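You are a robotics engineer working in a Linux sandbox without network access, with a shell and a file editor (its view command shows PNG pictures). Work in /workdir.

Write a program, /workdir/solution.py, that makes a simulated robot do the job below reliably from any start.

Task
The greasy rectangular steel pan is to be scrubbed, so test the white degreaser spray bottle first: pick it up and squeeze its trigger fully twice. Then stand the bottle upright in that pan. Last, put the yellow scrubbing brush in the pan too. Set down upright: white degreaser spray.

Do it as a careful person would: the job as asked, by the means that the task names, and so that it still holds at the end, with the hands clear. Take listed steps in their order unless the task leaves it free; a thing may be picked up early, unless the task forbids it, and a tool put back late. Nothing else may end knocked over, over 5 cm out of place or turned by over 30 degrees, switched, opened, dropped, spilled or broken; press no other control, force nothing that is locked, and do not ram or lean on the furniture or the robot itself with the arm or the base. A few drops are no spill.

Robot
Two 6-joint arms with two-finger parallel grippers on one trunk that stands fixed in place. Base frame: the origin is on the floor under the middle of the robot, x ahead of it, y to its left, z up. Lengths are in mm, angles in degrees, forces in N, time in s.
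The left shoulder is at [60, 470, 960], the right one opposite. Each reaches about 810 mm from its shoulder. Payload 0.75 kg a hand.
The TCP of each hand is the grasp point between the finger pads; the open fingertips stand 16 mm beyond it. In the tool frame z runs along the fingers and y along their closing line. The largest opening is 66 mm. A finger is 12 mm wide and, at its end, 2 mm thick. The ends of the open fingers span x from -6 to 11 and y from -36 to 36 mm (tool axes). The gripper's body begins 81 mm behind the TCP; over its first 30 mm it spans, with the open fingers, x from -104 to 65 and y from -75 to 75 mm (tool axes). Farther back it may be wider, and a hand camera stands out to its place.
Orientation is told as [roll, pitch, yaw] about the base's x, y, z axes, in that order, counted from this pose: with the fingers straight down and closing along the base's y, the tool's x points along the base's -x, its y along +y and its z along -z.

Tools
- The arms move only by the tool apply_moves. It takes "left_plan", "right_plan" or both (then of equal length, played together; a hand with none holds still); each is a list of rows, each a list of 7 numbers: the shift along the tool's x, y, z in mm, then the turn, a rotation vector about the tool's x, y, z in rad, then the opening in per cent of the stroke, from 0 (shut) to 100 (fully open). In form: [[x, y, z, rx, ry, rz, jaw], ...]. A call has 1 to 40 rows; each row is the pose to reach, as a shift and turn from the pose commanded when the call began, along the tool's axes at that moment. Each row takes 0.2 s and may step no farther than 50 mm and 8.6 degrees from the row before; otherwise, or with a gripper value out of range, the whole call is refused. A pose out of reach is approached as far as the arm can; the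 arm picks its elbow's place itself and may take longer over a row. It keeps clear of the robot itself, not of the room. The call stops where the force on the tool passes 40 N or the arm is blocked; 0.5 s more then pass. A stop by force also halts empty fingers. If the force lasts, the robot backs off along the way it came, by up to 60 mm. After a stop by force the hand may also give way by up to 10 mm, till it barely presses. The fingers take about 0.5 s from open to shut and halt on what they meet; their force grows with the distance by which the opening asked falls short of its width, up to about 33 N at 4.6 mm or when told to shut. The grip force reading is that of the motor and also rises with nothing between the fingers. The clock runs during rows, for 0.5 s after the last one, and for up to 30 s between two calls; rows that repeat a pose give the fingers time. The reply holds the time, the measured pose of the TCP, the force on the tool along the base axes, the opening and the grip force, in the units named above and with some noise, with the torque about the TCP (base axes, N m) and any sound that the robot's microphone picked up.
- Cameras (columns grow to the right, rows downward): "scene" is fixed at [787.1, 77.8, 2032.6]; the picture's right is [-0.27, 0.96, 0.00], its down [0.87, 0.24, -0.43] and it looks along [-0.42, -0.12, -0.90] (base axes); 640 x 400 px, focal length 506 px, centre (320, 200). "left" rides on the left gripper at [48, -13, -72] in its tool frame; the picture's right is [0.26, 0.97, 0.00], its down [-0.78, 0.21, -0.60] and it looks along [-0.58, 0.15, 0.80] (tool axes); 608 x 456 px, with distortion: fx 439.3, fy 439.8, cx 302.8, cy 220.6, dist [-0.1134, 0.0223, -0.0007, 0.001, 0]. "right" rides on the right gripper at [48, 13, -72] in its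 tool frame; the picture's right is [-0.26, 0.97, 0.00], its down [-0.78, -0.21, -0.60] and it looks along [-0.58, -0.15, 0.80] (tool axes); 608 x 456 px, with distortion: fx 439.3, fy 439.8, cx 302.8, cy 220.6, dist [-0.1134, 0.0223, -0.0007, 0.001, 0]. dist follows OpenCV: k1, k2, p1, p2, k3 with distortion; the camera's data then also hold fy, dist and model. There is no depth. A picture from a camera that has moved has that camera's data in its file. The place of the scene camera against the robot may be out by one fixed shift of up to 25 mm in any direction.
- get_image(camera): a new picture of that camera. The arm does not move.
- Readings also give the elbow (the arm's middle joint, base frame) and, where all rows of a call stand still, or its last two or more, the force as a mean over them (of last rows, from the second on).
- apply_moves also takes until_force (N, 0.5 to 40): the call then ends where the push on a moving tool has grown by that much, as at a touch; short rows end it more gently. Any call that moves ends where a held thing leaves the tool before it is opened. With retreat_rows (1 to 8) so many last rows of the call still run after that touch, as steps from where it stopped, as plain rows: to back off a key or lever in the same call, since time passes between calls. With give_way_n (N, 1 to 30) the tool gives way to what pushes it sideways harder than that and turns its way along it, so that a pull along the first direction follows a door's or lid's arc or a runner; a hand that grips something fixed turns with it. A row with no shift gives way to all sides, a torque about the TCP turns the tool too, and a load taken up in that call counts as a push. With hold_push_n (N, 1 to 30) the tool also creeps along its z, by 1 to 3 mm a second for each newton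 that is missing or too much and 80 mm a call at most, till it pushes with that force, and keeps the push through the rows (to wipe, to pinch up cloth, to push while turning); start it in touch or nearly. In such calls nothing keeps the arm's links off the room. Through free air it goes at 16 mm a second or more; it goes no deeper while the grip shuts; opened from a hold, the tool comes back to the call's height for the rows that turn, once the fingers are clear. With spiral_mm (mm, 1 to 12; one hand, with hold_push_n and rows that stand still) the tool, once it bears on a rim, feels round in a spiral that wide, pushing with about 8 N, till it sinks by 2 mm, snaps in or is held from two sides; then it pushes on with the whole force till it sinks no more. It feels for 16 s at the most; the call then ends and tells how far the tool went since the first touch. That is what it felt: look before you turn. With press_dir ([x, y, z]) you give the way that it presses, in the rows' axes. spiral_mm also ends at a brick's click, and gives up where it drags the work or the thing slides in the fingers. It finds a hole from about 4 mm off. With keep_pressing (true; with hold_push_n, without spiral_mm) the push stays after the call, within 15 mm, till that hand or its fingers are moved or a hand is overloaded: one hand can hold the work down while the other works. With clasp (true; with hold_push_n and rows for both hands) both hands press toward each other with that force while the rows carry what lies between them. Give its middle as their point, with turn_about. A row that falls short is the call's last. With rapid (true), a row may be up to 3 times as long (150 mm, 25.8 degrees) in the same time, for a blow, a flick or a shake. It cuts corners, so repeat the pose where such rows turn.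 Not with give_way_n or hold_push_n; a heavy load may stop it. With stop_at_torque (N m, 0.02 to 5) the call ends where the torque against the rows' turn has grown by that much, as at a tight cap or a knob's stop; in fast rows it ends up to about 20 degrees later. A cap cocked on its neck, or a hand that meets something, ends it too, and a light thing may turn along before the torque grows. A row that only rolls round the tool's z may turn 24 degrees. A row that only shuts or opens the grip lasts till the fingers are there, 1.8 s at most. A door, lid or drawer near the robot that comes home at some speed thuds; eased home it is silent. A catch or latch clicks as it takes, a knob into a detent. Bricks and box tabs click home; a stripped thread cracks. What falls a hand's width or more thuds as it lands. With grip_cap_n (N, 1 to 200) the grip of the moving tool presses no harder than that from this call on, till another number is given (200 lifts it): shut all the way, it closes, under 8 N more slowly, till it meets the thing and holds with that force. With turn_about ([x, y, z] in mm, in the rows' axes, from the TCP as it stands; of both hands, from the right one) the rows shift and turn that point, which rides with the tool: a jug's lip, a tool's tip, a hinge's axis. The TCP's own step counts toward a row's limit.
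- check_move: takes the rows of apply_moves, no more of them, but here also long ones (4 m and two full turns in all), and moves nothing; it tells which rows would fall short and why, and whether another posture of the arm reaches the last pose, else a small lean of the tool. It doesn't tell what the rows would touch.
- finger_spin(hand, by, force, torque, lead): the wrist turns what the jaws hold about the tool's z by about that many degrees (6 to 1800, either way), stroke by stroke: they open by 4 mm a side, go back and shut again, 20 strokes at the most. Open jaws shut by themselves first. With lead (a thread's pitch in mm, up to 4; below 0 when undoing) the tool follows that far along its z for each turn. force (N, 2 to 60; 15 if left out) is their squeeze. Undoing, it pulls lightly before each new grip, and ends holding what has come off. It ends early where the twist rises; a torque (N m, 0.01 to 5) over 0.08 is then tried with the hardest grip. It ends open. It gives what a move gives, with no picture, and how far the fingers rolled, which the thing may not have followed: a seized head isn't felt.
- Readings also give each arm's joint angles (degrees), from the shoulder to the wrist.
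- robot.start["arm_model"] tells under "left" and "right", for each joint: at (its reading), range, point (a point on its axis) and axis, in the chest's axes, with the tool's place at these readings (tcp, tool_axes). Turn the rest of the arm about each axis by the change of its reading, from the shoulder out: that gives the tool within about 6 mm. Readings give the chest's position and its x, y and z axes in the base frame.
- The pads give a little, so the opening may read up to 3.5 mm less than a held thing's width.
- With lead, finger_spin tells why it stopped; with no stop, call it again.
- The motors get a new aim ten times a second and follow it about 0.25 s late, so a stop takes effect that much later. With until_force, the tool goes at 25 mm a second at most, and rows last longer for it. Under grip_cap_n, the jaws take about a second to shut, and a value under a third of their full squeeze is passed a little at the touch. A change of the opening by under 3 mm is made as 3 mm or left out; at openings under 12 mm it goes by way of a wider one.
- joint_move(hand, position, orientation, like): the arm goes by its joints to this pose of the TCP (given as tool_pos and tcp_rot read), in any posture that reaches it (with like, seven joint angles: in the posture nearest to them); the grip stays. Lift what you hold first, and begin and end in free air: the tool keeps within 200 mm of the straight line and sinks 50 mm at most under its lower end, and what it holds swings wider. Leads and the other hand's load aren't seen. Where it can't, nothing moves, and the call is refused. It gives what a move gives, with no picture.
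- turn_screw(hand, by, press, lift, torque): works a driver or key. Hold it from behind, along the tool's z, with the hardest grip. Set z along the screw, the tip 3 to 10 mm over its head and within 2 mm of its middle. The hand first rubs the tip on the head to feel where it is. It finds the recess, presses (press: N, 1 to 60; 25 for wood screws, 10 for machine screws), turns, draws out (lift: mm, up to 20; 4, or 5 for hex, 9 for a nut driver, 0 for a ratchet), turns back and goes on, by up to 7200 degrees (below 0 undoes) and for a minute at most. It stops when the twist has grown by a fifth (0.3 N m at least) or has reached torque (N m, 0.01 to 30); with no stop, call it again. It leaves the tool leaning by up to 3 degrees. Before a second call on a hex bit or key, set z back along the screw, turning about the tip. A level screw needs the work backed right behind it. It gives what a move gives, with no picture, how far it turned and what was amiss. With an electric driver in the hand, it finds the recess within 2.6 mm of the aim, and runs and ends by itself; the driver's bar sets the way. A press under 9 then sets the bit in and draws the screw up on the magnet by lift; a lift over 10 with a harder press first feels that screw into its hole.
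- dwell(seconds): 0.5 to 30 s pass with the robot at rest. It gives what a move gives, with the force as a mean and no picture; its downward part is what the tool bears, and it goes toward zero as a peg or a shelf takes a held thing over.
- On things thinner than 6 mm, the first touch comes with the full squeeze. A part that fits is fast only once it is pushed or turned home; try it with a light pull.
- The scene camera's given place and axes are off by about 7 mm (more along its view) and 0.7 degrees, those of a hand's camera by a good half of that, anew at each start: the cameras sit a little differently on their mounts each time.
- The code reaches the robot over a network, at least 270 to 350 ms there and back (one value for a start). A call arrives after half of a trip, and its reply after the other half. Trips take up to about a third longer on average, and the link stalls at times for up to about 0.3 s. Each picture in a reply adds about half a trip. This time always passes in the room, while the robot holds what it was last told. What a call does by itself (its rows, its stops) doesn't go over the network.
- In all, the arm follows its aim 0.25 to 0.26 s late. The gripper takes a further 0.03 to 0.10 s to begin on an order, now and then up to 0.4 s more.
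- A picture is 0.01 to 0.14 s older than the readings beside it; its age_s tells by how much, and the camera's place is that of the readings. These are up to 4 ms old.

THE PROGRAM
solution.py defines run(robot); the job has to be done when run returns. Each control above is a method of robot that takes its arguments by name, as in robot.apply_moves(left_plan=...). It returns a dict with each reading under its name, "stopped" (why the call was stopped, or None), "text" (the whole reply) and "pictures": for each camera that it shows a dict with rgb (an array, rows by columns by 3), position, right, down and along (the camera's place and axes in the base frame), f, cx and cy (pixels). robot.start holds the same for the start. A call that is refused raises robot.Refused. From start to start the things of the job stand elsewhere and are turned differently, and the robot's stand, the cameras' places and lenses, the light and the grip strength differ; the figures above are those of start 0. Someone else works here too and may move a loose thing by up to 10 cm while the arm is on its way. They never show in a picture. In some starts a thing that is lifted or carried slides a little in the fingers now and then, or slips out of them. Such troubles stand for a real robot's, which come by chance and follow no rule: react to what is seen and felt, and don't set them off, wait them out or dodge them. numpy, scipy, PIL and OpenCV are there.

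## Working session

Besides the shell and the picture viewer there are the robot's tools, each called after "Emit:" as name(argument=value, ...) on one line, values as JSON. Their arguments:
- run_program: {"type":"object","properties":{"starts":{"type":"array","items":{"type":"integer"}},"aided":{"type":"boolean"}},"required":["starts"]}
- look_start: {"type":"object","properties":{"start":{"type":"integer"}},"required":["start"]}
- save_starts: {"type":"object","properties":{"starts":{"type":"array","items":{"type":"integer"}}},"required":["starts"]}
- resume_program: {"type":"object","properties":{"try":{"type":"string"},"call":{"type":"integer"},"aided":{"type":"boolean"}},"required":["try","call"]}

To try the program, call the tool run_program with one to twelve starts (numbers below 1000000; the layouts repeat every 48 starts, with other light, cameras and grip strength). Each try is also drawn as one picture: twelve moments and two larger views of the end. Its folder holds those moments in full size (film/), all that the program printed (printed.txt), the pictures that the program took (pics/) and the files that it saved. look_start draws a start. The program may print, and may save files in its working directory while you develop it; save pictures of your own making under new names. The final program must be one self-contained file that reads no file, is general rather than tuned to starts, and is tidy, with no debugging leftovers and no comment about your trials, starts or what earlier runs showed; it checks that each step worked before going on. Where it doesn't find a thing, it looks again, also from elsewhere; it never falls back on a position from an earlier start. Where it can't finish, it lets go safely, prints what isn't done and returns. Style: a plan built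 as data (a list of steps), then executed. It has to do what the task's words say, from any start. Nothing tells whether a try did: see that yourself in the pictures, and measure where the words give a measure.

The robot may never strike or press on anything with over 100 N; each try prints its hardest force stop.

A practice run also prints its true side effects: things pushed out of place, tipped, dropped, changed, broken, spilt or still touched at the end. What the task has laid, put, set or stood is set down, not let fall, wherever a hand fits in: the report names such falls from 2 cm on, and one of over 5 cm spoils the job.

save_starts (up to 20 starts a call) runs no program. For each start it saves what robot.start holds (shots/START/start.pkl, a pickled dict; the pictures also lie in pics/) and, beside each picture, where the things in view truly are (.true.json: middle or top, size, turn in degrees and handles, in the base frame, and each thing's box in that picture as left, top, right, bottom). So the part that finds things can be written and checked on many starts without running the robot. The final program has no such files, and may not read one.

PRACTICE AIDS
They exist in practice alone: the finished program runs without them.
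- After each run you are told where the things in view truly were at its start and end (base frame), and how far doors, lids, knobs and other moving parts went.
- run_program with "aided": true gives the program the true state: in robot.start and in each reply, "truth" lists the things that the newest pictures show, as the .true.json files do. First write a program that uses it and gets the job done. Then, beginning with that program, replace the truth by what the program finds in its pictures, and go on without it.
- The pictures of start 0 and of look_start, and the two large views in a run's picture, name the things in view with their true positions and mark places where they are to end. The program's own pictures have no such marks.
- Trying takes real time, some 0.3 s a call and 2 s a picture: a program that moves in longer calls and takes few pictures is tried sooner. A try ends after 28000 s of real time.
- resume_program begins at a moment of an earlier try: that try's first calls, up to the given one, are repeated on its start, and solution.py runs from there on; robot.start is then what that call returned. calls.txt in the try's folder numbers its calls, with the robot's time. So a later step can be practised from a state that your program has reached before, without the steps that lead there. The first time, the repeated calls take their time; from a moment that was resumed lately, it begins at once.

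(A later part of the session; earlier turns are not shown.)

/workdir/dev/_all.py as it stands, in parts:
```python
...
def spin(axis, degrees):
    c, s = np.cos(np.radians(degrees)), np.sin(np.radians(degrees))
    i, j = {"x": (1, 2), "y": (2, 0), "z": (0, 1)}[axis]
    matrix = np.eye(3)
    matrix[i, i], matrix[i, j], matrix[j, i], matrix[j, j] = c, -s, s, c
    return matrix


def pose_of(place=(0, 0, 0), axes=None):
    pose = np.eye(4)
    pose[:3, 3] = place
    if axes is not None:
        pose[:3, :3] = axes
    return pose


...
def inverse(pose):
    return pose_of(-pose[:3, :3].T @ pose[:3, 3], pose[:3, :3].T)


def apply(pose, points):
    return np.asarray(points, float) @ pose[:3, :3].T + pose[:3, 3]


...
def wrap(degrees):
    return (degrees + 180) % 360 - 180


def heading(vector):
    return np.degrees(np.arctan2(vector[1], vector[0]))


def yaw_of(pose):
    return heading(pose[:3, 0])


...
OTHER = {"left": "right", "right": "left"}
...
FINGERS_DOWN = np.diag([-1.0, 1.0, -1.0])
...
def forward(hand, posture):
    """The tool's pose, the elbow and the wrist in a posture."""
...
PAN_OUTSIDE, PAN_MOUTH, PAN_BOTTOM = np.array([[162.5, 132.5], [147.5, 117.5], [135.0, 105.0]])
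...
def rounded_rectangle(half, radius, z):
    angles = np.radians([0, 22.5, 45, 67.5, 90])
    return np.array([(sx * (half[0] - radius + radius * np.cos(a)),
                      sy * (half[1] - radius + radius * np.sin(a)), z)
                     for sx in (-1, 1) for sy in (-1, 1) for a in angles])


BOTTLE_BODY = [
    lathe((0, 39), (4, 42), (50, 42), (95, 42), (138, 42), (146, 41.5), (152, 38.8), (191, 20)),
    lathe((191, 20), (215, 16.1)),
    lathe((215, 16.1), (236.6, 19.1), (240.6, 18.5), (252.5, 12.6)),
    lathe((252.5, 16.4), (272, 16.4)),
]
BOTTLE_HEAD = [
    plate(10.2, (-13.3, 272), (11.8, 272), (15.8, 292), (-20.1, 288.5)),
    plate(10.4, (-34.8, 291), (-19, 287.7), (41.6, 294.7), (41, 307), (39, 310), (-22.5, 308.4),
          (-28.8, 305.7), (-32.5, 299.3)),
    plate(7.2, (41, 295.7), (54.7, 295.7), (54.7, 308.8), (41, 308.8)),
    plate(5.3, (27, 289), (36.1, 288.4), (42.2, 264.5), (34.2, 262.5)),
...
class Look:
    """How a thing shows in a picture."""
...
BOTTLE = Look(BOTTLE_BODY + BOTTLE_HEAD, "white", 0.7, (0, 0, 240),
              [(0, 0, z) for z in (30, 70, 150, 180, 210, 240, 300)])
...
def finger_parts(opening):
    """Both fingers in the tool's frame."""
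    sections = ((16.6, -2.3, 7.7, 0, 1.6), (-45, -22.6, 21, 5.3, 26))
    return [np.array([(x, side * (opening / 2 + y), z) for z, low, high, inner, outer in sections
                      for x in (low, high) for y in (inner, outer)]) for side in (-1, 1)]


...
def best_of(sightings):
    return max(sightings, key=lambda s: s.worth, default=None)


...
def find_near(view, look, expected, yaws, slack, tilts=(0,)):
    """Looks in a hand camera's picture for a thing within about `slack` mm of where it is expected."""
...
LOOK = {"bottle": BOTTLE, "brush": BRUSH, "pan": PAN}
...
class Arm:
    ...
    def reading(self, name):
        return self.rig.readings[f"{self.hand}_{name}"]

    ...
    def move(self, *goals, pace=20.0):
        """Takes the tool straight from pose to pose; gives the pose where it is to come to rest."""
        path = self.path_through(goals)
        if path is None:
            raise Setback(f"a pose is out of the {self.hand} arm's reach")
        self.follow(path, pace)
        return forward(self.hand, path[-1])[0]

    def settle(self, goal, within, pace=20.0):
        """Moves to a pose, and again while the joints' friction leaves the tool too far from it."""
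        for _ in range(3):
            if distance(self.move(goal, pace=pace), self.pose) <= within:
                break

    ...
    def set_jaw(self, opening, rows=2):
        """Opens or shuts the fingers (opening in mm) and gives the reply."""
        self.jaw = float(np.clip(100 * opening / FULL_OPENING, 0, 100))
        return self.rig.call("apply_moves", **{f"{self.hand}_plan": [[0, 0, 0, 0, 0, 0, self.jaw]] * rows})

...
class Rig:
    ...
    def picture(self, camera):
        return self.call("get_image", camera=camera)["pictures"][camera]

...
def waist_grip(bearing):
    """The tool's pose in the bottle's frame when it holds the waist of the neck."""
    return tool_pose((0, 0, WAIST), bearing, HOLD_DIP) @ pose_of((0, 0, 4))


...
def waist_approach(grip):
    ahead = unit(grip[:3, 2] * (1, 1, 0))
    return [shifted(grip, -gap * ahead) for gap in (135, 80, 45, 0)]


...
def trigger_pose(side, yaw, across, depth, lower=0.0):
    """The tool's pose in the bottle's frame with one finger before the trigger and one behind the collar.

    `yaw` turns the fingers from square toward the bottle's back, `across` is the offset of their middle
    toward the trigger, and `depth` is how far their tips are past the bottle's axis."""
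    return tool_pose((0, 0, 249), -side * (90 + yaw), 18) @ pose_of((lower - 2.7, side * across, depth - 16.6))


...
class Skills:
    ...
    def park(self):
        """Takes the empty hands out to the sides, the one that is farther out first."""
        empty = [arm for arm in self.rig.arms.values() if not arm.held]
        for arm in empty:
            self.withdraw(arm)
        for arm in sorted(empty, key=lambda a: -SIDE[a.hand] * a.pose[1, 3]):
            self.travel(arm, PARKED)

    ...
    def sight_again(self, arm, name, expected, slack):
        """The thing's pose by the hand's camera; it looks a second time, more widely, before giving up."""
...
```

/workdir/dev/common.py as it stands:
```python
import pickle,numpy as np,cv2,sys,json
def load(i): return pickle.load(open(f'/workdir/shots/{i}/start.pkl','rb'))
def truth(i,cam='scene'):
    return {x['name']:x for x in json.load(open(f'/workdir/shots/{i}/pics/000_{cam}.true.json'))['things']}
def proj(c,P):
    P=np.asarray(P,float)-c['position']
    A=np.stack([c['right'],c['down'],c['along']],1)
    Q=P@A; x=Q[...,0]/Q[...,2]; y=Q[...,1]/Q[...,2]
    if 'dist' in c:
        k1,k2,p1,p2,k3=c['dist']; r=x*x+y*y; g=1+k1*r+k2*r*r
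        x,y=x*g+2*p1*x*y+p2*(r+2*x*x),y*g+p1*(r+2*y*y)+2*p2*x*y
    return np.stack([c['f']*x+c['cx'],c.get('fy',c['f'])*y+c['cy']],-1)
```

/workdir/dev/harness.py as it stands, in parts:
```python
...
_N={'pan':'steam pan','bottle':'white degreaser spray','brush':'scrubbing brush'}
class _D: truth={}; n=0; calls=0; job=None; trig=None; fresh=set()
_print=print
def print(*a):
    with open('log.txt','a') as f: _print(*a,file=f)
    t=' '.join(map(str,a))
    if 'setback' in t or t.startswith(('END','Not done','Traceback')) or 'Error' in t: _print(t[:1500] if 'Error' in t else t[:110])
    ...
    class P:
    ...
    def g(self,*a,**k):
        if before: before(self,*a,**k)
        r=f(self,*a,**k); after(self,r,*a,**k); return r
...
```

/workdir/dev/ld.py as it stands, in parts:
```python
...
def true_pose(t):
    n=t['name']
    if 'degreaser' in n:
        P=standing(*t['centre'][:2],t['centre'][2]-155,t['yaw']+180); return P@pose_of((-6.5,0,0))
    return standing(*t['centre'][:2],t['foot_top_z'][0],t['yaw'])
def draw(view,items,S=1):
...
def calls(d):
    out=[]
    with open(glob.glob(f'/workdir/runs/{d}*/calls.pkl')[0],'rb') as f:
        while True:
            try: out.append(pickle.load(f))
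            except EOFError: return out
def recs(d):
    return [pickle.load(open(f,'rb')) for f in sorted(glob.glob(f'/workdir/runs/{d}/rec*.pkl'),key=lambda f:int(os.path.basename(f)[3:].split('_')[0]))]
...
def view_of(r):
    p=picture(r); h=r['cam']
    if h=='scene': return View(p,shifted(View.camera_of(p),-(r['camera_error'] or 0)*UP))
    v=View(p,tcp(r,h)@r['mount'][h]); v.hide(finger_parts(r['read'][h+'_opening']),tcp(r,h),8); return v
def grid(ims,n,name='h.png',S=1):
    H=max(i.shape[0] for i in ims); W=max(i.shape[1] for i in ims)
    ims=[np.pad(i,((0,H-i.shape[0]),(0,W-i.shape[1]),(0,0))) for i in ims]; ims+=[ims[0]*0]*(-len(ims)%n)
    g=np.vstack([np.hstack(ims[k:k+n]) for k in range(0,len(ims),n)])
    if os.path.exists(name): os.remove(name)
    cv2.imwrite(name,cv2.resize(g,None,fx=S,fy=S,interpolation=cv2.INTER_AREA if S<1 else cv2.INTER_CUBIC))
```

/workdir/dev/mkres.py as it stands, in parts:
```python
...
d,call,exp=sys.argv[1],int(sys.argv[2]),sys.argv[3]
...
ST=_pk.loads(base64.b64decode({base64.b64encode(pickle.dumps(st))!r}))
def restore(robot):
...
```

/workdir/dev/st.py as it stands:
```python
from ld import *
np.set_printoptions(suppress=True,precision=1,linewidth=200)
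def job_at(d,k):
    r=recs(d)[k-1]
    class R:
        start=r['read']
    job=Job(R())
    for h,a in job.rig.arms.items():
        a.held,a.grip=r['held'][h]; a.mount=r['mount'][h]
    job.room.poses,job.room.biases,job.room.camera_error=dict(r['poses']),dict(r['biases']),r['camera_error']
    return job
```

View /workdir/dev/h.png

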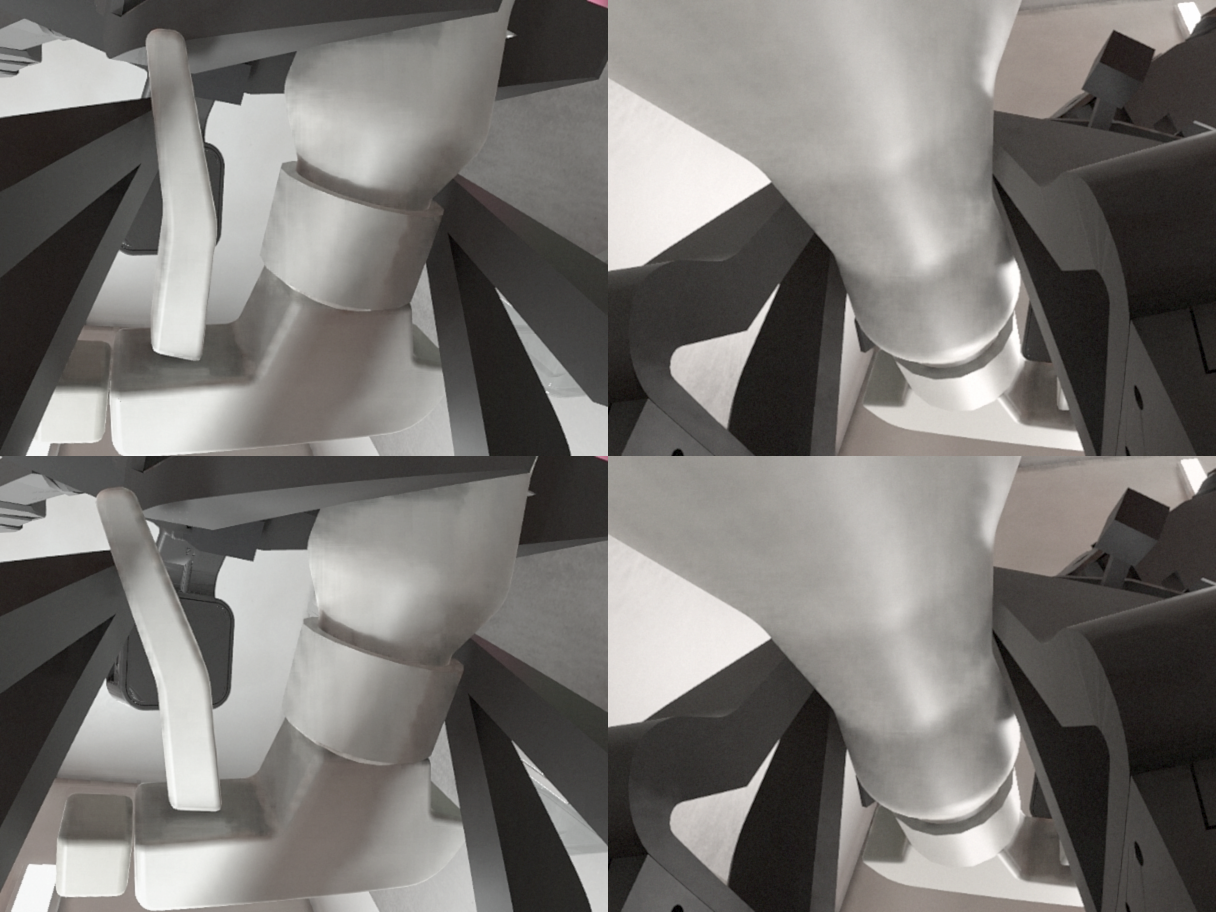

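```bash
cd /workdir/dev; cat > x2.py <<'E'
def run(robot):
    job=restore(robot); arm=job.rig.arms['left']; sk=job.skills; side=-1; hold=job.rig.arms['right']
    pose=ST['fits'][-1][2]
    def st(tag):
        job.rig.picture('left'); t=_D.truth[_N['bottle']]; L=inverse(pose)@arm.pose
        _print(tag,arm.opening,'F',arm.reading('grasp_force'),'trig',_D.truth['degreaser trigger']['now'],'tcp',L[:3,3],'tilt',t['tilt'],t['yaw'],t['centre'],'#',_D.n,'hold',hold.opening)
    for drop,yaw,across,depth in ((7,10,14,11),(-6,10,14,11),(3,0,14,5),(3,20,14,16)):
        arm.set_jaw(66,3)
        dn=pose_of((0,0,-drop))
        arm.move(pose@trigger_pose(side,42,11.5,7),pose@dn@trigger_pose(side,42,11.5,-20),pace=5); pose=sk.sight_again(arm,'bottle',pose,10)
        arm.move(pose@dn@trigger_pose(side,42,11.5,7),pace=5); pose=sk.sight_again(arm,'bottle',pose,10)
        arm.move(pose@dn@trigger_pose(side,yaw,across,depth),pace=5)
        arm.set_jaw(0,4); st(f'shut {drop}')
E
python mkres.py 036_start2028 43 x2.py
```

```text
(no output)
```

Emit:
resume_program(try="036_start2028", call=43, aided=true)

```text
start 2028: the program ran to its end; ended at 249 s after 44 calls; force stops 0; side effects: degreaser is still touched; degreaser trigger is still touched; picture: runs/038_start2028/film.png
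truly, at the start (base frame, mm): white degreaser spray middle [543.0, -190.0, 1010.0], turned -24.0 degrees; degreaser trigger middle [512.0, -177.0, 1120.0], turned to -0.0 degrees (shut 0.0, open 22.0); gastro pan top [435.0, 106.0, 859.0], turned -154.0 degrees; scrubbing brush middle [444.0, -433.0, 897.0], turned 159.0 degrees; steam pan middle [435.0, 106.0, 905.0], turned -154.0 degrees; sponge middle [700.0, 455.0, 871.0]
truly, at the end (base frame, mm): white degreaser spray middle [352.0, 50.0, 1131.0], turned -20.0 degrees; degreaser trigger middle [333.0, 66.0, 1239.0], turned to 22.0 degrees (shut 0.0, open 22.0); gastro pan top [435.0, 106.0, 859.0], turned -154.0 degrees; scrubbing brush middle [444.0, -433.0, 897.0], turned 159.0 degrees; steam pan middle [435.0, 106.0, 905.0], turned -154.0 degrees
truly, parts that move: degreaser trigger turns from 0 (shut) to 22 (open) degrees: -0 at the start, -0 to 22 on the way, 22 at the end
shut 7 57.1 F 32.7 trig 13.8 tcp [ 11.   -3.2 246.3] tilt 1 -5.0 [357.0, 57.0, 1131.0] # 4 hold 30.3
shut -6 56.4 F 32.7 trig 13.7 tcp [ 10.6  -3.8 257.7] tilt 1 -5.0 [357.0, 57.0, 1131.0] # 8 hold 30.3
shut 3 51.0 F 33.6 trig 22.0 tcp [ 12.4  -7.7 250.8] tilt 5 -16.0 [348.0, 52.0, 1131.0] # 12 hold 29.6
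shut 3 46.9 F 32.3 trig 22.0 tcp [ 11.2   4.5 248.6] tilt 5 -20.0 [352.0, 50.0, 1131.0] # 17 hold 29.6
```

```bash
cd /workdir/dev; python - <<'E'
from ld import *
np.set_printoptions(suppress=True,precision=1,linewidth=200)
ims=[]
for d,ks in (('036_start2028',(16,17,20)),('036_start2024',None)):
    R=recs(d)
    if ks is None:
        c=[k for k,r in enumerate(R,1) if r['cam']=='left' and r['held']['right'][0]=='bottle' and r['fits']]; ks=(c[3],c[4],c[6])
    for k in ks:
        r=R[k-1]; v=view_of(r); P=r['fits'][-1][2]; g=r['held']['right'][1]; print(d,k,g[:3,3],heading(g[:3,2]),r['read']['right_opening'])
        v.rgb=v.rgb**0.6*255**0.4
        ims.append(draw(v,[(BOTTLE.parts,P),(finger_parts(33),P@g)]))
grid(ims,3,S=0.8)
E
```

```text
036_start2028 16 [ -3.2  -4.5 214.1] -110.88794848637195 30.6
036_start2028 17 [ -3.2  -4.5 214.1] -110.88794848637195 30.6
036_start2028 20 [ -3.2  -4.5 214.1] -110.88794848637195 30.6
036_start2024 16 [ -2.9  -3.4 217.4] -130.20741700193435 31.9
036_start2024 17 [ -2.9  -3.4 217.4] -130.20741700193435 31.9
036_start2024 20 [ -2.9  -3.4 217.4] -130.20741700193435 31.9
```

View /workdir/dev/h.png

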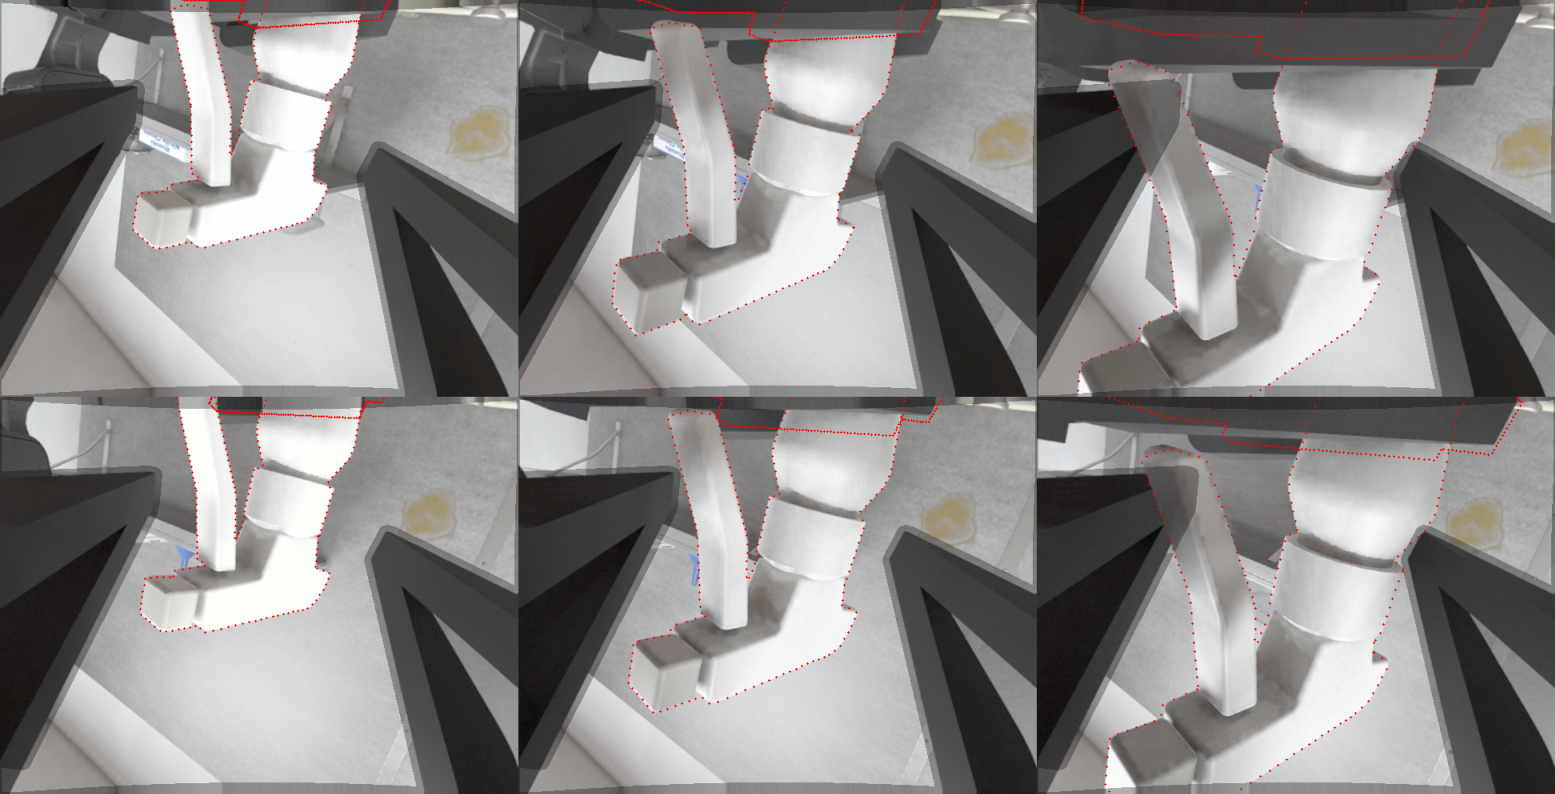

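```bash
cd /workdir/dev; cat > x3.py <<'E'
def run(robot):
    job=restore(robot); arm=job.rig.arms['right']; sk=job.skills
    pose=ST['fits'][-1][2]
    for dz in (0,5,10,15,20,26):
        arm.settle(pose@pose_of((0,0,-dz))@waist_grip(-110),1,5); arm.set_jaw(42,1); arm.set_jaw(0,3)
        _print(dz,arm.opening,(inverse(pose)@arm.pose)[:3,3]); arm.set_jaw(66,2)
    arm.move(*[pose@s for s in waist_approach(waist_grip(-110))[::-1]])
    sk.park()
    def jm(q,tag):
        T=forward('right',np.array(q,float))[0]
        ang=Rotation.from_matrix(T[:3,:3]@FINGERS_DOWN).as_euler('xyz',degrees=True)
        try: r=job.rig.call('joint_move',hand='right',position=T[:3,3].tolist(),orientation=ang.tolist(),like=np.insert(q,2,0).tolist()); _print(tag,'ok',r['time_s'],arm.posture)
        except Setback as e: _print(tag,e)
    jm([20,-45,85,0,95,0],'a'); jm([70,-45,85,0,95,0],'b')
    jm([100,-45,85,0,60,0],'c'); job.rig.picture('right')
    jm([110,-50,100,0,20,0],'d'); job.rig.picture('right')
    jm([-40,-42,100,0,95,0],'park')
    jm([20,-45,85,0,95,0],'a'); jm([-40,-42,100,0,95,0],'park')
E
python mkres.py 036_start2028 14 x3.py
```

```text
(no output)
```

Emit:
resume_program(try="036_start2028", call=14, aided=true)

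```text
start 2028: the program ran to its end; ended at 111 s after 45 calls; force stops 0; side effects: none; picture: runs/039_start2028/film.png
truly, at the start (base frame, mm): white degreaser spray middle [543.0, -190.0, 1010.0], turned -24.0 degrees; degreaser trigger middle [512.0, -177.0, 1120.0], turned to -0.0 degrees (shut 0.0, open 22.0); gastro pan top [435.0, 106.0, 859.0], turned -154.0 degrees; scrubbing brush middle [444.0, -433.0, 897.0], turned 159.0 degrees; steam pan middle [435.0, 106.0, 905.0], turned -154.0 degrees; sponge middle [700.0, 455.0, 871.0]
truly, at the end (base frame, mm): white degreaser spray middle [543.0, -190.0, 1010.0], turned -23.0 degrees; degreaser trigger middle [512.0, -177.0, 1120.0], turned to -0.0 degrees (shut 0.0, open 22.0); gastro pan top [435.0, 106.0, 859.0], turned -154.0 degrees; scrubbing brush middle [444.0, -433.0, 897.0], turned 159.0 degrees; steam pan middle [435.0, 106.0, 905.0], turned -154.0 degrees
truly, parts that move: degreaser trigger turns from 0 (shut) to 22 (open) degrees: -0 at the start, -0 to -0 on the way, -0 at the end; utensil drawer slides from 0 (shut) to 400 (open) mm: 0 at the start, 0 to 0 on the way, 0 at the end; dish soap pump slides from 0 (shut) to 20 (open) mm: -0 at the start, -0 to -0 on the way, -0 at the end
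0 32.0 [ -1.4  -4.5 218.6]
5 32.3 [ -1.8  -2.6 207.9]
10 33.3 [ -2.5  -2.5 203.1]
15 32.3 [ -1.9  -2.  204.9]
20 38.8 [ -2.1  -3.  198.7]
26 49.0 [ -0.6  -3.  188.7]
a ok 96.0 [ 20.1 -44.5  86.   -0.4  95.1   0.4]
b ok 98.0 [ 70.3 -44.9  85.6  -0.3  95.3   0.4]
c ok 99.7 [ 99.5 -45.   85.5   0.2  60.9  -0.2]
d ok 101.9 [109.3 -49.3  99.8   1.6  20.4  -1.5]
park ok 106.3 [-39.5 -42.5  99.9  -0.3  94.8   0.3]
a ok 108.5 [ 20.4 -44.6  85.9  -0.5  95.1   0.4]
park ok 110.7 [-39.2 -42.5 100.   -0.3  95.    0.3]
```

```bash
cd /workdir/dev; python - <<'E'
from ld import *
R=recs('039_start2028')
grid([np.clip(picture(r)['rgb'][::-1,::-1,::-1].astype(float)**0.7*255**0.3,0,255).astype(np.uint8) for r in R],2,S=0.7)
E
```

```text
(no output)
```

View /workdir/dev/h.png

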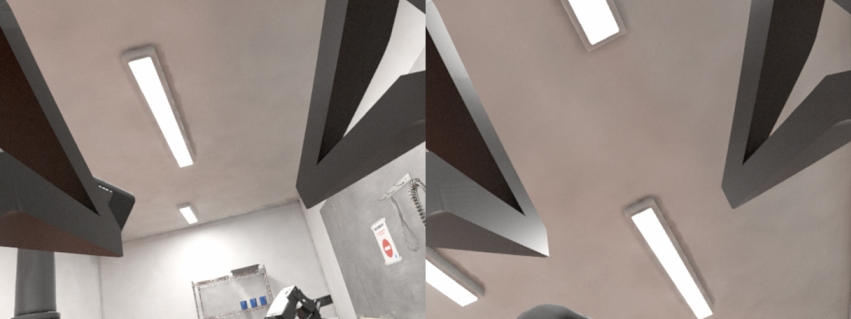

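```bash
cd /workdir/runs; for f in 036_start2028 038_start2028 036_start2031 036_start2024; do echo == $f; grep "click\|SHUT" $f/log.txt | cut -c1-90 | sed 's/true.*tilt//' | head -14; done; grep -h "click\|SHUT" 03[0-5]*/log.txt | grep -B1 SHUT | grep -v "22.0$" | grep -B1 SHUT | cut -c1-140 | head -20
```

```text
== 036_start2028
   [43 t98] TEXT apply_moves ['heard: click']
   [44 t101] SHUT 56.8  2 inpan [ 87.2  13.5 123. ] t
   [54 t137] TEXT apply_moves ['heard: click']
   [55 t139] SHUT 57.1  1 inpan [ 86.9  12.8 121. ] t
   [82 t206] TEXT apply_moves ['heard: click']
   [83 t208] SHUT 57.1  1 inpan [ 38.   31.1 118. ] t
   [93 t238] TEXT apply_moves ['heard: click']
   [94 t240] SHUT 57.1  1 inpan [ 37.5  30.2 115. ] t
   [121 t308] TEXT apply_moves ['heard: click']
   [122 t310] SHUT 56.4  1 inpan [ 63.2 -35.8 119. ]
   [132 t348] TEXT apply_moves ['heard: click']
   [133 t350] SHUT 57.1  1 inpan [ 62.3 -35.4 116. ]
   [159 t417] TEXT apply_moves ['heard: click']
   [160 t419] SHUT 56.8  1 inpan [ 16.6 -12.9 118. ] 
== 038_start2028
   [9 t137] TEXT apply_moves ['heard: click']
   [10 t139] SHUT 57.1  1 inpan [ 86.   13.2 119. ] t
   [20 t172] TEXT apply_moves ['heard: click']
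   [21 t174] SHUT 56.4  1 inpan [ 86.   13.2 120. ] t
   [31 t209] TEXT apply_moves ['heard: click']
   [32 t210] SHUT 51.0  5 inpan [ 96.6  13.8 117. ] t
   [42 t246] TEXT apply_moves ['heard: click']
   [43 t248] SHUT 46.9  5 inpan [ 94.6  18.6 118. ] t
== 036_start2031
   [79 t167] TEXT apply_moves ['heard: click']
   [80 t169] SHUT 49.3  1 trigger 22.0
   [88 t190] TEXT apply_moves ['heard: click']
   [89 t192] SHUT 49.6  3 trigger 22.0
== 036_start2024
   [43 t98] TEXT apply_moves ['heard: click']
   [44 t100] SHUT 50.5  1 inpan [-93.6 -40.  133. ] 
   [54 t138] TEXT apply_moves ['heard: click']
   [55 t140] SHUT 49.6  2 inpan [-95.5 -42.7 134. ] 
   [62 t123] TEXT apply_moves ['heard: click']
   [63 t125] SHUT 52.9 true [324.   89.2 997. ] yaw 63 tilt 1 inpan [-146.   -53.8  142. ] trigger 20.0
--
   [102 t226] TEXT apply_moves ['heard: click']
   [103 t228] SHUT 51.5 true [371.2  89.7 995. ] yaw 54 tilt 0 inpan [-98.8 -53.3 140. ] trigger 21.6
--
   [62 t117] TEXT apply_moves ['heard: click']
   [63 t119] SHUT 50.9 true [327.7  48.1 983. ] yaw 49 tilt 1 inpan [ 53.7  54.8 128. ] trigger 20.1
   [73 t149] TEXT apply_moves ['heard: click']
   [74 t151] SHUT 50.2 true [324.9  48.9 979. ] yaw 51 tilt 2 inpan [ 56.6  54.2 124. ] trigger 21.9
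--
   [4 t122] TEXT apply_moves ['heard: click']
   [5 t125] SHUT 52.9 true [324.   88.2 997. ] yaw 63 tilt 1 inpan [-146.   -54.8  142. ] trigger 20.0
   [17 t160] TEXT apply_moves ['heard: click']
   [18 t163] SHUT 53.8 true [321.4  89.1 997. ] yaw 66 tilt 1 inpan [-148.6  -53.9  142. ] trigger 18.4
   [30 t199] TEXT apply_moves ['heard: click']
   [31 t201] SHUT 54.0 true [323.5  85.7 995. ] yaw 77 tilt 1 inpan [-146.5  -57.3  140. ] trigger 17.7
   [43 t239] TEXT apply_moves ['heard: click']
   [44 t242] SHUT 51.0 true [333.6  79.6 992. ] yaw 78 tilt 2 inpan [-136.4  -63.4  137. ] trigger 19.7
```

```bash
cd /workdir/dev; cat > t_trig.py <<'E'
from ld import *
import time
np.set_printoptions(suppress=True,precision=1,linewidth=200)
PIV=np.array([33.5,0,293.])
def pulled(a): return [(p-PIV)@spin('y',a).T+PIV for p in BOTTLE_HEAD[-2:]]
ims=[]
for d in sorted(os.listdir('../runs')):
    if not glob.glob(f'../runs/{d}/rec*.pkl'): continue
    last=None
    try: R=recs(d)
    except Exception as e: continue
    for k,r in enumerate(R,1):
        h=r['cam']
        if h=='scene' or 'fits' not in r: continue
        if r['fits'] and r['fits'][-1][2] is not None: last=r['fits'][-1][2]
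        if r['held'][OTHER[h]][0]=='bottle' and 40<r['read'][h+'_opening']<62 and last is not None:
            v=view_of(r); t0=time.time()
            res=[]
            for a in (4,10,14,16,18,20,22,24):
                look=Look(BOTTLE_BODY+BOTTLE_HEAD[:-2]+pulled(a),"white",0.7,BOTTLE.middle,BOTTLE.inside)
                s=find_near(v,look,last,(-12,0,12),10); res.append((s.score,a,s.pose,look))
            b=max(res,key=lambda x:x[0])
            print(d,k,r['read'][h+'_opening'],'true',r['truth']['degreaser trigger']['now'],'best',b[1],[round(x[0],2) for x in res],f'{time.time()-t0:.0f}s',flush=True)
            v.rgb=v.rgb**0.7*255**0.3; ims.append(draw(v,[(b[3].parts,b[2])]))
grid(ims[:16],4,S=0.55)
E
timeout 550 python t_trig.py
```

```text
Traceback (most recent call last):
  File "/workdir/dev/t_trig.py", line 13, in <module>
    h=r['cam']
      ~^^^^^^^
KeyError: 'cam'
```

```bash
cd /workdir/dev; sed -i "s/h=r\['cam'\]$/h=r.get('cam','scene')/; s/if h=='scene' or 'fits' not in r/if h=='scene' or 'fits' not in r or 'held' not in r/" t_trig.py; timeout 570 python t_trig.py
```

```text
034_start45 9 53.8 true 18.5 best 20 [0.58, 0.59, 0.58, 0.54, 0.61, 0.62, 0.58, 0.59] 1s
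034_start45 11 53.5 true 18.5 best 18 [0.57, 0.6, 0.57, 0.56, 0.61, 0.6, 0.54, 0.58] 1s
034_start45 15 54.0 true 17.9 best 18 [0.45, 0.61, 0.62, 0.68, 0.7, 0.55, 0.49, 0.56] 1s
034_start45 17 53.8 true 17.9 best 18 [0.62, 0.46, 0.47, 0.65, 0.67, 0.53, 0.48, 0.44] 1s
034_start45 21 51.0 true 19.8 best 20 [0.59, 0.57, 0.61, 0.6, 0.63, 0.73, 0.55, 0.55] 1s
034_start45 23 50.7 true 19.8 best 20 [0.57, 0.6, 0.62, 0.56, 0.64, 0.71, 0.41, 0.31] 1s
035_start45 6 50.1 true 22.0 best 22 [0.58, 0.58, 0.57, 0.57, 0.58, 0.58, 0.7, 0.58] 1s
035_start45 13 50.7 true 22.0 best 22 [0.55, 0.54, 0.57, 0.54, 0.51, 0.55, 0.64, 0.55] 1s
035_start45 20 48.4 true 22.0 best 22 [0.55, 0.54, 0.51, 0.45, 0.51, 0.61, 0.66, 0.57] 1s
035_start45 27 49.6 true 22.0 best 22 [0.54, 0.53, 0.54, 0.54, 0.57, 0.57, 0.64, 0.53] 1s
038_start2028 4 57.1 true 13.8 best 14 [0.38, 0.38, 0.51, 0.4, 0.33, 0.37, 0.35, 0.39] 1s
038_start2028 8 56.4 true 13.7 best 14 [0.46, 0.57, 0.58, 0.53, 0.43, 0.44, 0.42, 0.45] 1s
038_start2028 12 51.0 true 22.0 best 22 [0.42, 0.27, 0.21, 0.26, 0.37, 0.39, 0.59, 0.44] 1s
038_start2028 17 46.9 true 22.0 best 22 [0.43, 0.4, 0.37, 0.37, 0.38, 0.45, 0.51, 0.44] 1s
```

```bash
cd /workdir/dev; cat > t_c.py <<'E'
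from ld import *
np.set_printoptions(suppress=True,precision=0,linewidth=200)
seen={}
for d in sorted(os.listdir('../runs')):
    fs=sorted(glob.glob(f'../runs/{d}/rec*.pkl'))
    if not fs: continue
    T=pickle.load(open(fs[-1],'rb')).get('truth')
    if not isinstance(T,dict) or 'steam pan' not in T: continue
    seen.setdefault(int(d.split('start')[1])%48,{}).update(T)
for k,T in sorted(seen.items()):
    P=true_pose(T['steam pan']); o=apply(P,rounded_rectangle(PAN_OUTSIDE,30,0))
    print(k,'pan',P[:2,3],'back',o[:,0].max().round(),*[f"| {n[:9]} {np.array(t['centre'][:2])} {np.array(t.get('size',0))}" for n,t in T.items() if n in('stock pot','dish soap bottle','carrot end','steel scourer')])
print({n for T in seen.values() for n in T})
E
python t_c.py; grep -v "bottle sc\|brush sc" ../runs/036_start2044/log.txt | cut -c1-330 | sed -n '17,60p'
```

```text
0 pan [430.  70.] back 627.0 | carrot en [ 777. -190.] [27. 27. 17.] | steel sco [ 792. -500.] [74. 74. 35.] | dish soap [ 900. -300.] [112. 112. 184.] | stock pot [862. -10.] [308. 243. 191.]
1 pan [452. 109.] back 649.0 | steel sco [ 778. -450.] [74. 74. 35.] | carrot en [ 763. -140.] [27. 27. 17.] | dish soap [ 900. -250.] [112. 112. 184.] | stock pot [848.  40.] [308. 243. 191.]
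2 pan [404. 328.] back 589.0 | carrot en [654.  75.] [31. 31. 17.] | steel sco [ 709. -250.] [74. 74. 35.] | stock pot [779. 240.] [308. 243. 191.]
3 pan [382.  81.] back 532.0 | carrot en [ 661. -180.] [29. 29. 17.] | steel sco [ 651. -450.] [74. 74. 35.] | stock pot [721.  40.] [308. 243. 191.]
4 pan [372. 129.] back 543.0 | steel sco [ 661. -450.] [74. 74. 35.] | carrot en [ 606. -125.] [31. 31. 17.] | dish soap [ 900. -250.] [112. 112. 184.] | stock pot [731.  40.] [308. 243. 191.]
5 pan [482. 307.] back 664.0 | stock pot [843. 240.] [308. 243. 191.] | carrot en [783.  20.] [29. 29. 17.] | dish soap [900. -50.] [112. 112. 184.] | steel sco [ 773. -250.] [74. 74. 35.]
6 pan [470. -29.] back 632.0 | carrot en [ 685. -244.] [31. 31. 17.] | steel sco [ 740. -569.] [74. 74. 35.] | stock pot [810. -79.] [308. 243. 191.] | dish soap [ 900. -300.] [112. 112. 184.]
7 pan [371. 182.] back 510.0 | steel sco [ 740. -315.] [74. 74. 35.] | carrot en [725.  -5.] [27. 27. 17.] | dish soap [900. -50.] [112. 112. 184.] | stock pot [810. 175.] [308. 243. 191.]
8 pan [470. 147.] back 632.0 | steel sco [ 740. -393.] [74. 74. 35.] | carrot en [ 750. -123.] [29. 29. 17.] | dish soap [ 900. -250.] [112. 112. 184.] | stock pot [810.  97.] [308. 243. 191.]
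11 pan [481. 151.] back 675.0 | carrot en [816. -90.] [27. 27. 17.] | steel sco [ 831. -400.] [74. 74. 35.] | dish soap [ 950. -200.] [112. 112. 184.] | stock pot [901.  90.] [308. 243. 191.]
12 pan [435. 106.] back 629.0 | carrot en [ 750. -205.] [29. 29. 17.] | steel sco [ 740. -475.] [74. 74. 35.] | stock pot [810.  15.] [308. 243. 191.]
13 pan [444. 103.] back 615.0 | carrot en [ 661. -125.] [31. 31. 17.] | steel sco [ 716. -450.] [74. 74. 35.] | dish soap [ 950. -250.] [112. 112. 184.]
15 pan [504. 126.] back 656.0 | carrot en [ 776. -140.] [27. 27. 17.] | steel sco [ 791. -450.] [74. 74. 35.] | dish soap [ 900. -250.] [112. 112. 184.] | stock pot [861.  40.] [308. 243. 191.]
18 pan [434. 135.] back 619.0 | steel sco [ 740. -412.] [74. 74. 35.] | carrot en [ 725. -102.] [27. 27. 17.] | dish soap [ 900. -250.] [112. 112. 184.] | stock pot [810.  78.] [308. 243. 191.]
19 pan [460. 125.] back 624.0 | carrot en [ 750. -133.] [29. 29. 17.] | steel sco [ 740. -403.] [74. 74. 35.] | stock pot [810.  87.] [308. 243. 191.] | dish soap [ 900. -250.] [112. 112. 184.]
21 pan [516.  77.] back 653.0 | steel sco [ 768. -450.] [74. 74. 35.] | carrot en [ 753. -140.] [27. 27. 17.] | dish soap [ 900. -250.] [112. 112. 184.] | stock pot [838.  40.] [308. 243. 191.]
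23 pan [414. 154.] back 607.0 | steel sco [ 740. -469.] [74. 74. 35.] | carrot en [ 685. -144.] [31. 31. 17.] | dish soap [ 900. -200.] [112. 112. 184.] | stock pot [810.  21.] [308. 243. 191.]
28 pan [469. 152.] back 665.0 | steel sco [ 774. -400.] [74. 74. 35.] | carrot en [719. -75.] [31. 31. 17.] | dish soap [ 900. -200.] [112. 112. 184.] | stock pot [844.  90.] [308. 243. 191.]
30 pan [428.  98.] back 578.0 | carrot en [ 764. -140.] [27. 27. 17.] | steel sco [ 779. -450.] [74. 74. 35.] | dish soap [ 900. -250.] [112. 112. 184.] | stock pot [849.  40.] [308. 243. 191.]
32 pan [536. 128.] back 716.0 | steel sco [ 835. -450.] [74. 74. 35.] | carrot en [ 820. -140.] [27. 27. 17.] | dish soap [ 950. -250.] [112. 112. 184.] | stock pot [905.  40.] [308. 243. 191.]
36 pan [509.  89.] back 686.0 | steel sco [ 838. -450.] [74. 74. 35.] | carrot en [ 823. -140.] [27. 27. 17.] | dish soap [ 950. -250.] [112. 112. 184.] | stock pot [908.  40.] [308. 243. 191.]
40 pan [373.  69.] back 519.0 | carrot en [ 653. -180.] [29. 29. 17.] | steel sco [ 643. -450.] [74. 74. 35.] | stock pot [713.  40.] [308. 243. 191.] | dish soap [ 900. -250.] [112. 112. 184.]
43 pan [418.  89.] back 597.0 | carrot en [ 725. -167.] [27. 27. 17.] | steel sco [ 740. -477.] [74. 74. 35.] | dish soap [ 900. -250.] [112. 112. 184.] | stock pot [810.  13.] [308. 243. 191.]
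45 pan [470. 143.] back 632.0 | carrot en [725. -87.] [27. 27. 17.] | steel sco [ 740. -397.] [74. 74. 35.] | dish soap [ 900. -250.] [112. 112. 184.] | stock pot [810.  93.] [308. 243. 191.]
46 pan [386.  98.] back 557.0 | carrot en [ 627. -125.] [31. 31. 17.] | stock pot [752.  40.] [308. 243. 191.] | steel sco [ 682. -450.] [74. 74. 35.]
{'gastro pan', 'carrot end', 'sponge', 'white degreaser spray', 'steel scourer', 'dish soap bottle', 'tub lid', 'towel drawer', 'scrubbing brush', 'stock pot', 'steam pan', 'baked-on ramekin', 'dish soap pump', 'measuring jug', 'lidded tub', 'scouring pad', 'box of nitrile gloves', 'funnel', 'degreaser trigger', 'stock pot lid', 'utensil drawer', 'sanitiser pump', 'sanitiser bottle'}
  setback: a move was stopped: stopped in row 37 (right hand): the force on the tool passed its limit at 40 N (the readings are from after the stop); the commanded pose is now the measured one
   [33 t71] #14 survey brush [ 337. -347.  855.] -104 err [ -5.6 -16. ] pan [470. 140. 855.] 148 err [  1.2 -12. ]
bring the free hand to the trigger
   [37 t83] carried to [330.5 -49.5 921.5] yaw 180 err 0.8 open 32.0 q [ 35.  22.  90. -79. -89.  70.]
squeeze the trigger fully
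   [56 t126] TEXT apply_moves ['heard: click']
   [57 t128] SHUT 50.6 true [330.5 -43.1 899. ] yaw 179 tilt 5 trigger 22.0
squeeze the trigger fully again
   [69 t177] TEXT apply_moves ['heard: click']
   [70 t179] SHUT 50.6 true [330.5 -42.2 896. ] yaw 178 tilt 5 trigger 22.0
stand the bottle upright in the pan
   [77 t211] #30 survey brush [ 337. -347.  855.] -104 err [ -5.6 -16. ] pan [470. 140. 855.] 148 err [  1.2 -12. ]
   [78 t211] route right 2 legs
   [83 t233] carried to [ 499.3   46.5 1001.5] yaw 90 err 3.4 open 32.0 q [ 57.  30.  62.  67. -29. -65.]
   [84 t233] #33 survey brush [ 337. -347.  855.] -104 err [ -5.6 -16.1] pan [470. 140. 855.] 148 err [  1.2 -12. ]
   [84 t233] over pan sc 0.82 seen 0.42 bias [-2.8 -1.1  6.8] believed [-76.2  61.3 139.8] true [ 494.1   59.5 1001. ] yaw 91 tilt 1 inpan [ 70.3 -65.1 146. ]
   [86 t236] #34 survey brush [ 337. -347.  855.] -104 err [ -5.6 -16.1] pan [470. 140. 855.] 148 err [  1.2 -12. ]
   [86 t236] over pan sc 0.81 seen 0.42 bias [-2.8 -1.1  6.8] believed [-82.   52.  139.9] true [ 503.1   66.5 1002. ] yaw 91 tilt 1 inpan [ 74.2 -54.4 147. ]
   [100 t260] touch -4.2 xy [-0.6 -0.5] open 32.0 true [500.1  68.5 859. ] yaw 91 tilt 1 inpan [ 70.6 -54.3   4. ]
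   [106 t274] #37 survey bottle [498.  57. 859.] 91 err [  2.3 -11.8] brush [ 337. -347.  855.] -104 err [ -5.6 -16.1] pan [470. 140. 855.] 148 err [  0.9 -11.8]
pick up the brush
   [106 t274] pick right brush bearing 180 dip 74
   [108 t279] #38 survey bottle [499.  57. 859.] 91 err [  2.4 -11.6] brush [ 337. -347.  855.] -104 err [ -5.6 -16.1] pan [470. 140. 855.] 148 err [  0.8 -11.8]
   [120 t301] picked right brush open 21.2 grip [-3.9 -0.6 67.1] bias [ 8.6 25.6  2. ] true [ 345. -334.  989.] yaw -105 tilt 1
put the brush in the pan
   [122 t310] carried to [314.4 -50.4 914.8] yaw -105 err 3.9 open 21.2 q [ 56.  16.  85.   7.  62. -21.]
   [131 t325] touch -1.5 xy [2.9 0.2] open 21.2 true [321. -61. 855.] yaw -103 tilt 0
pick up the brush
   [136 t337] pick left brush bearing 0 dip 74
   [136 t337] route left 2 legs
   [139 t343] #45 survey bottle [499.  57. 859.] 91 err [  2.5 -11.7] brush [313. -74. 855.] -105 err [ -1.4 -15.5] pan [470. 140. 855.] 148 err [  0.8 -11.8]
   [151 t365] picked left brush open 23.0 grip [-2.3  0.9 74.5] bias [ 2.3 16.1  2.5] true [319. -68. 988.] yaw -103 tilt 15
put the brush in the pan
   [151 t365] route left 2 legs
   [154 t382] carried to [466.  208.  994.8] yaw -17 err 3.5 open 23.0 q [34. 12. 74. -4. 77. 18.]
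   [155 t382] #51 survey bottle [499.  57. 859.] 91 err [  2.4 -12. ] pan [470. 140. 855.] 148 err [  0.8 -11.8]
   [155 t382] over pan sc 0.60 seen 0.68 bias [-2.9 11.6  2.5] believed [ 30.7 -47.  137.3] true [466. 206. 994.] yaw -15 tilt 2 inpan [-31.2  44.2 139. ]
   [170 t410] touch -5.1 xy [ 1.8 -0.8] open 23.0 true [463. 200. 859.] yaw -16 tilt 0 inpan [-30.5  37.5   4. ]
take the hands clear and look the work over
   [176 t423] #53 survey bottle [498.  57. 859.] 91 err [  2.4 -11.6] brush [469. 190. 859.] -17 err [  5.5 -10.2] pan [470. 140. 855.] 148 err [  1.  -11.9]
The job is done.
END calls 176 pics 53 t 422.7 cpu 38
```

```bash
cd /workdir/dev; grep -v "bottle sc\|brush sc" ../runs/036_start2044/log.txt | cut -c1-520 | sed -n '4,17p'; python - <<'E'
from st import *
cs=calls('036_start2044')
for c in cs:
    if 17<=c[0]<=37 and c[1]!='get_image':
        print(c[0],c[1],len(c[2].get('right_plan',[])), c[3].get('right_joint angles'), c[3].get('right_tool_pos'),c[3].get('right_wrist_force'), c[3].get('time_s'))
E
```

```text
   [3 t6] #1 survey bottle [ 680. -241.  855.] 81 err [  0.7 -18.5] brush [ 337. -347.  855.] -104 err [ -5.6 -16. ] pan [470. 140. 855.] 148 err [  1.3 -12. ]
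pick up the bottle
   [3 t6] pick right bottle bearing -60 dip -8
   [5 t16] #2 survey bottle [ 680. -241.  855.] 81 err [  1.  -18.5] brush [ 337. -347.  855.] -104 err [ -5.6 -16. ] pan [470. 140. 855.] 148 err [  0.9 -11.8]
  setback: a pose is out of the right arm's reach
   [8 t22] #4 survey bottle [ 680. -241.  855.] 81 err [  0.8 -18.5] brush [ 337. -347.  855.] -104 err [ -5.6 -16. ] pan [470. 140. 855.] 148 err [  0.9 -11.7]
pick up the bottle
   [8 t22] pick right bottle bearing -60 dip -8
   [16 t35] #5 survey bottle [ 680. -241.  855.] 81 err [  1.  -18.5] brush [ 337. -347.  855.] -104 err [ -5.6 -16. ] pan [470. 140. 855.] 148 err [  1.2 -12. ]
   [31 t57] picked right bottle open 32.0 grip [  2.2  -4.  218.1] bias [-2.8 -1.1  6.8] true [ 703.  -217.4  913. ] yaw 81 tilt 0
bring the free hand to the trigger
   [31 t57] route right 2 legs
   [32 t57] TEXT apply_moves ['stopped in row 37 (right hand): the force on the tool passed its limit at 40 N (the readings are from after the stop); the commanded pose is now the measured on']
  setback: a move was stopped: stopped in row 37 (right hand): the force on the tool passed its limit at 40 N (the readings are from after the stop); the commanded pose is now the measured one
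18 apply_moves 4 [19.7, 9.4, 0.0, 122.5, -0.4, -50.6, 2.8] [557.4, -291.1, 1076.6] [8.2, 2.1, -8.1] 38.2
20 apply_moves 10 [20.2, 16.7, 0.0, 109.9, 1.3, -46.3, 1.6] [606.4, -272.5, 1085.3] [-14.9, -6.6, 1.3] 41.7
22 apply_moves 10 [20.4, 22.7, 0.0, 101.0, 1.1, -43.1, 1.5] [639.8, -257.2, 1079.5] [-14.8, -8.0, 1.4] 45.2
24 apply_moves 15 [20.4, 30.3, 0.0, 88.4, 0.6, -38.6, 2.2] [681.5, -239.7, 1079.8] [-17.9, -7.5, 0.9] 49.8
26 apply_moves 1 [20.5, 30.3, 0.0, 88.3, 0.6, -38.5, 2.2] [681.8, -239.5, 1079.8] [-16.4, -6.2, 0.2] 51.7
27 apply_moves 3 [20.5, 30.4, 0.0, 88.2, 0.6, -38.4, 2.1] [682.0, -239.1, 1080.0] [-15.2, -5.3, 1.3] 53.3
29 apply_moves 12 [20.5, 30.1, 0.0, 76.2, 1.8, -26.0, 0.8] [704.5, -232.4, 1138.8] [-18.4, -7.6, -11.6] 57.2
32 apply_moves 40 [20.7, 28.7, 0.0, 51.1, -82.6, -83.9, 103.6] [465.4, -105.9, 1276.6] [-25.0, -11.3, -18.6] 70.8
34 apply_moves 19 [35.0, 21.3, 0.0, 89.0, -79.2, -89.3, 70.7] [325.2, -45.1, 1148.3] [19.5, 13.4, -8.6] 79.7
35 apply_moves 4 [34.8, 21.4, 0.0, 89.8, -79.2, -89.5, 70.5] [325.4, -46.4, 1143.3] [1.3, 1.6, -0.9] 81.4
36 apply_moves 4 [34.7, 21.8, 0.0, 90.0, -78.9, -89.1, 70.3] [328.2, -45.6, 1139.6] [1.3, 0.3, -1.6] 83.0
```

```bash
cd /workdir/dev; cat > t_yaw.py <<'E'
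from ld import *
import time
np.set_printoptions(suppress=True,precision=1,linewidth=200)
for d in sorted(os.listdir('../runs')):
    if not '030'<=d<'037': continue
    R=recs(d); out=[]
    for k,r in enumerate(R,1):
        h=r['cam']
        if h=='scene' or not r['fits'] or r['fits'][0][3][1]!=45 or r['fits'][0][0]=='?': continue
        name,exp,got,a=r['fits'][0]
        if r['held'][OTHER[h]][0]==name: continue
        v=view_of(r); t=r['truth'][{'bottle':'white degreaser spray','brush':'scrubbing brush'}[name]]; ty=yaw_of(true_pose(t))
        res=[find_near(v,LOOK[name],exp,range(y-24,y+25,12),45,(-4,0,4)) for y in range(0,360,60)]
        b=best_of(res); 
        wrong=best_of([s for s in res if abs(wrap(yaw_of(s.pose)-ty))>30]); right=best_of([s for s in res if abs(wrap(yaw_of(s.pose)-ty))<=30])
        out.append(f"{name[:2]} {right and right.score or 0:.2f}/{wrong.score:.2f} w{(right.worth if right else 0)-wrong.worth:+.2f}")
        if len(out)>3: break
    if out: print(d,*out,sep=' | ',flush=True)
E
timeout 570 python t_yaw.py
```

```text
032_start1038 | bo 0.61/0.26 w+0.11 | br 0.86/0.40 w+0.33
032_start21 | bo 0.65/0.65 w+0.01 | bo 0.81/0.63 w+0.10 | br 0.82/0.40 w+0.21
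032_start291 | bo 0.59/0.39 w+0.05 | br 0.91/0.42 w+0.21
032_start32 | bo 0.77/0.60 w+0.06 | bo 0.84/0.68 w+0.10 | bo 0.61/0.47 w+0.05 | br 0.90/0.39 w+0.33
032_start45 | bo 0.60/0.27 w+0.09 | br 0.89/0.50 w+0.23 | br 0.84/0.52 w+0.20 | br 0.85/0.60 w+0.17
032_start46 | bo 0.79/0.56 w+0.08
032_start5 | bo 0.62/0.37 w+0.07 | bo 0.86/0.26 w+0.15 | br 0.88/0.54 w+0.23
032_start99 | bo 0.65/0.43 w+0.07 | br 0.90/0.44 w+0.19
036_start2016 | bo 0.89/0.53 w+0.12 | br 0.89/0.51 w+0.25 | br 0.88/0.42 w+0.31
036_start2024 | bo 0.62/0.38 w+0.07 | br 0.89/0.45 w+0.28 | br 0.89/0.46 w+0.30
036_start2027 | bo 0.62/0.35 w+0.06 | br 0.84/0.62 w+0.11 | br 0.84/0.54 w+0.19 | br 0.91/0.44 w+0.30
036_start2028 | bo 0.59/0.34 w+0.08
036_start2029 | bo 0.84/0.53 w+0.13 | bo 0.69/0.36 w+0.10 | bo 0.68/0.31 w+0.13 | bo 0.69/0.37 w+0.11
036_start2031 | bo 0.59/0.33 w+0.10 | bo 0.77/0.47 w+0.10 | br 0.89/0.40 w+0.35 | br 0.81/0.60 w+0.14
036_start2034 | bo 0.65/0.48 w+0.05 | bo 0.71/0.42 w+0.10 | br 0.91/0.49 w+0.19
036_start2035 | bo 0.88/0.60 w+0.11
036_start2039 | bo 0.66/0.27 w+0.12 | br 0.78/0.48 w+0.19 | br 0.86/0.54 w+0.20
036_start2044 | bo 0.78/0.40 w+0.12 | bo 0.81/0.59 w+0.14 | br 0.76/0.39 w+0.32 | br 0.94/0.41 w+0.36
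036_start2052 | bo 0.83/0.58 w+0.10
036_start2059 | bo 0.88/0.50 w+0.14 | br 0.85/0.51 w+0.22
```

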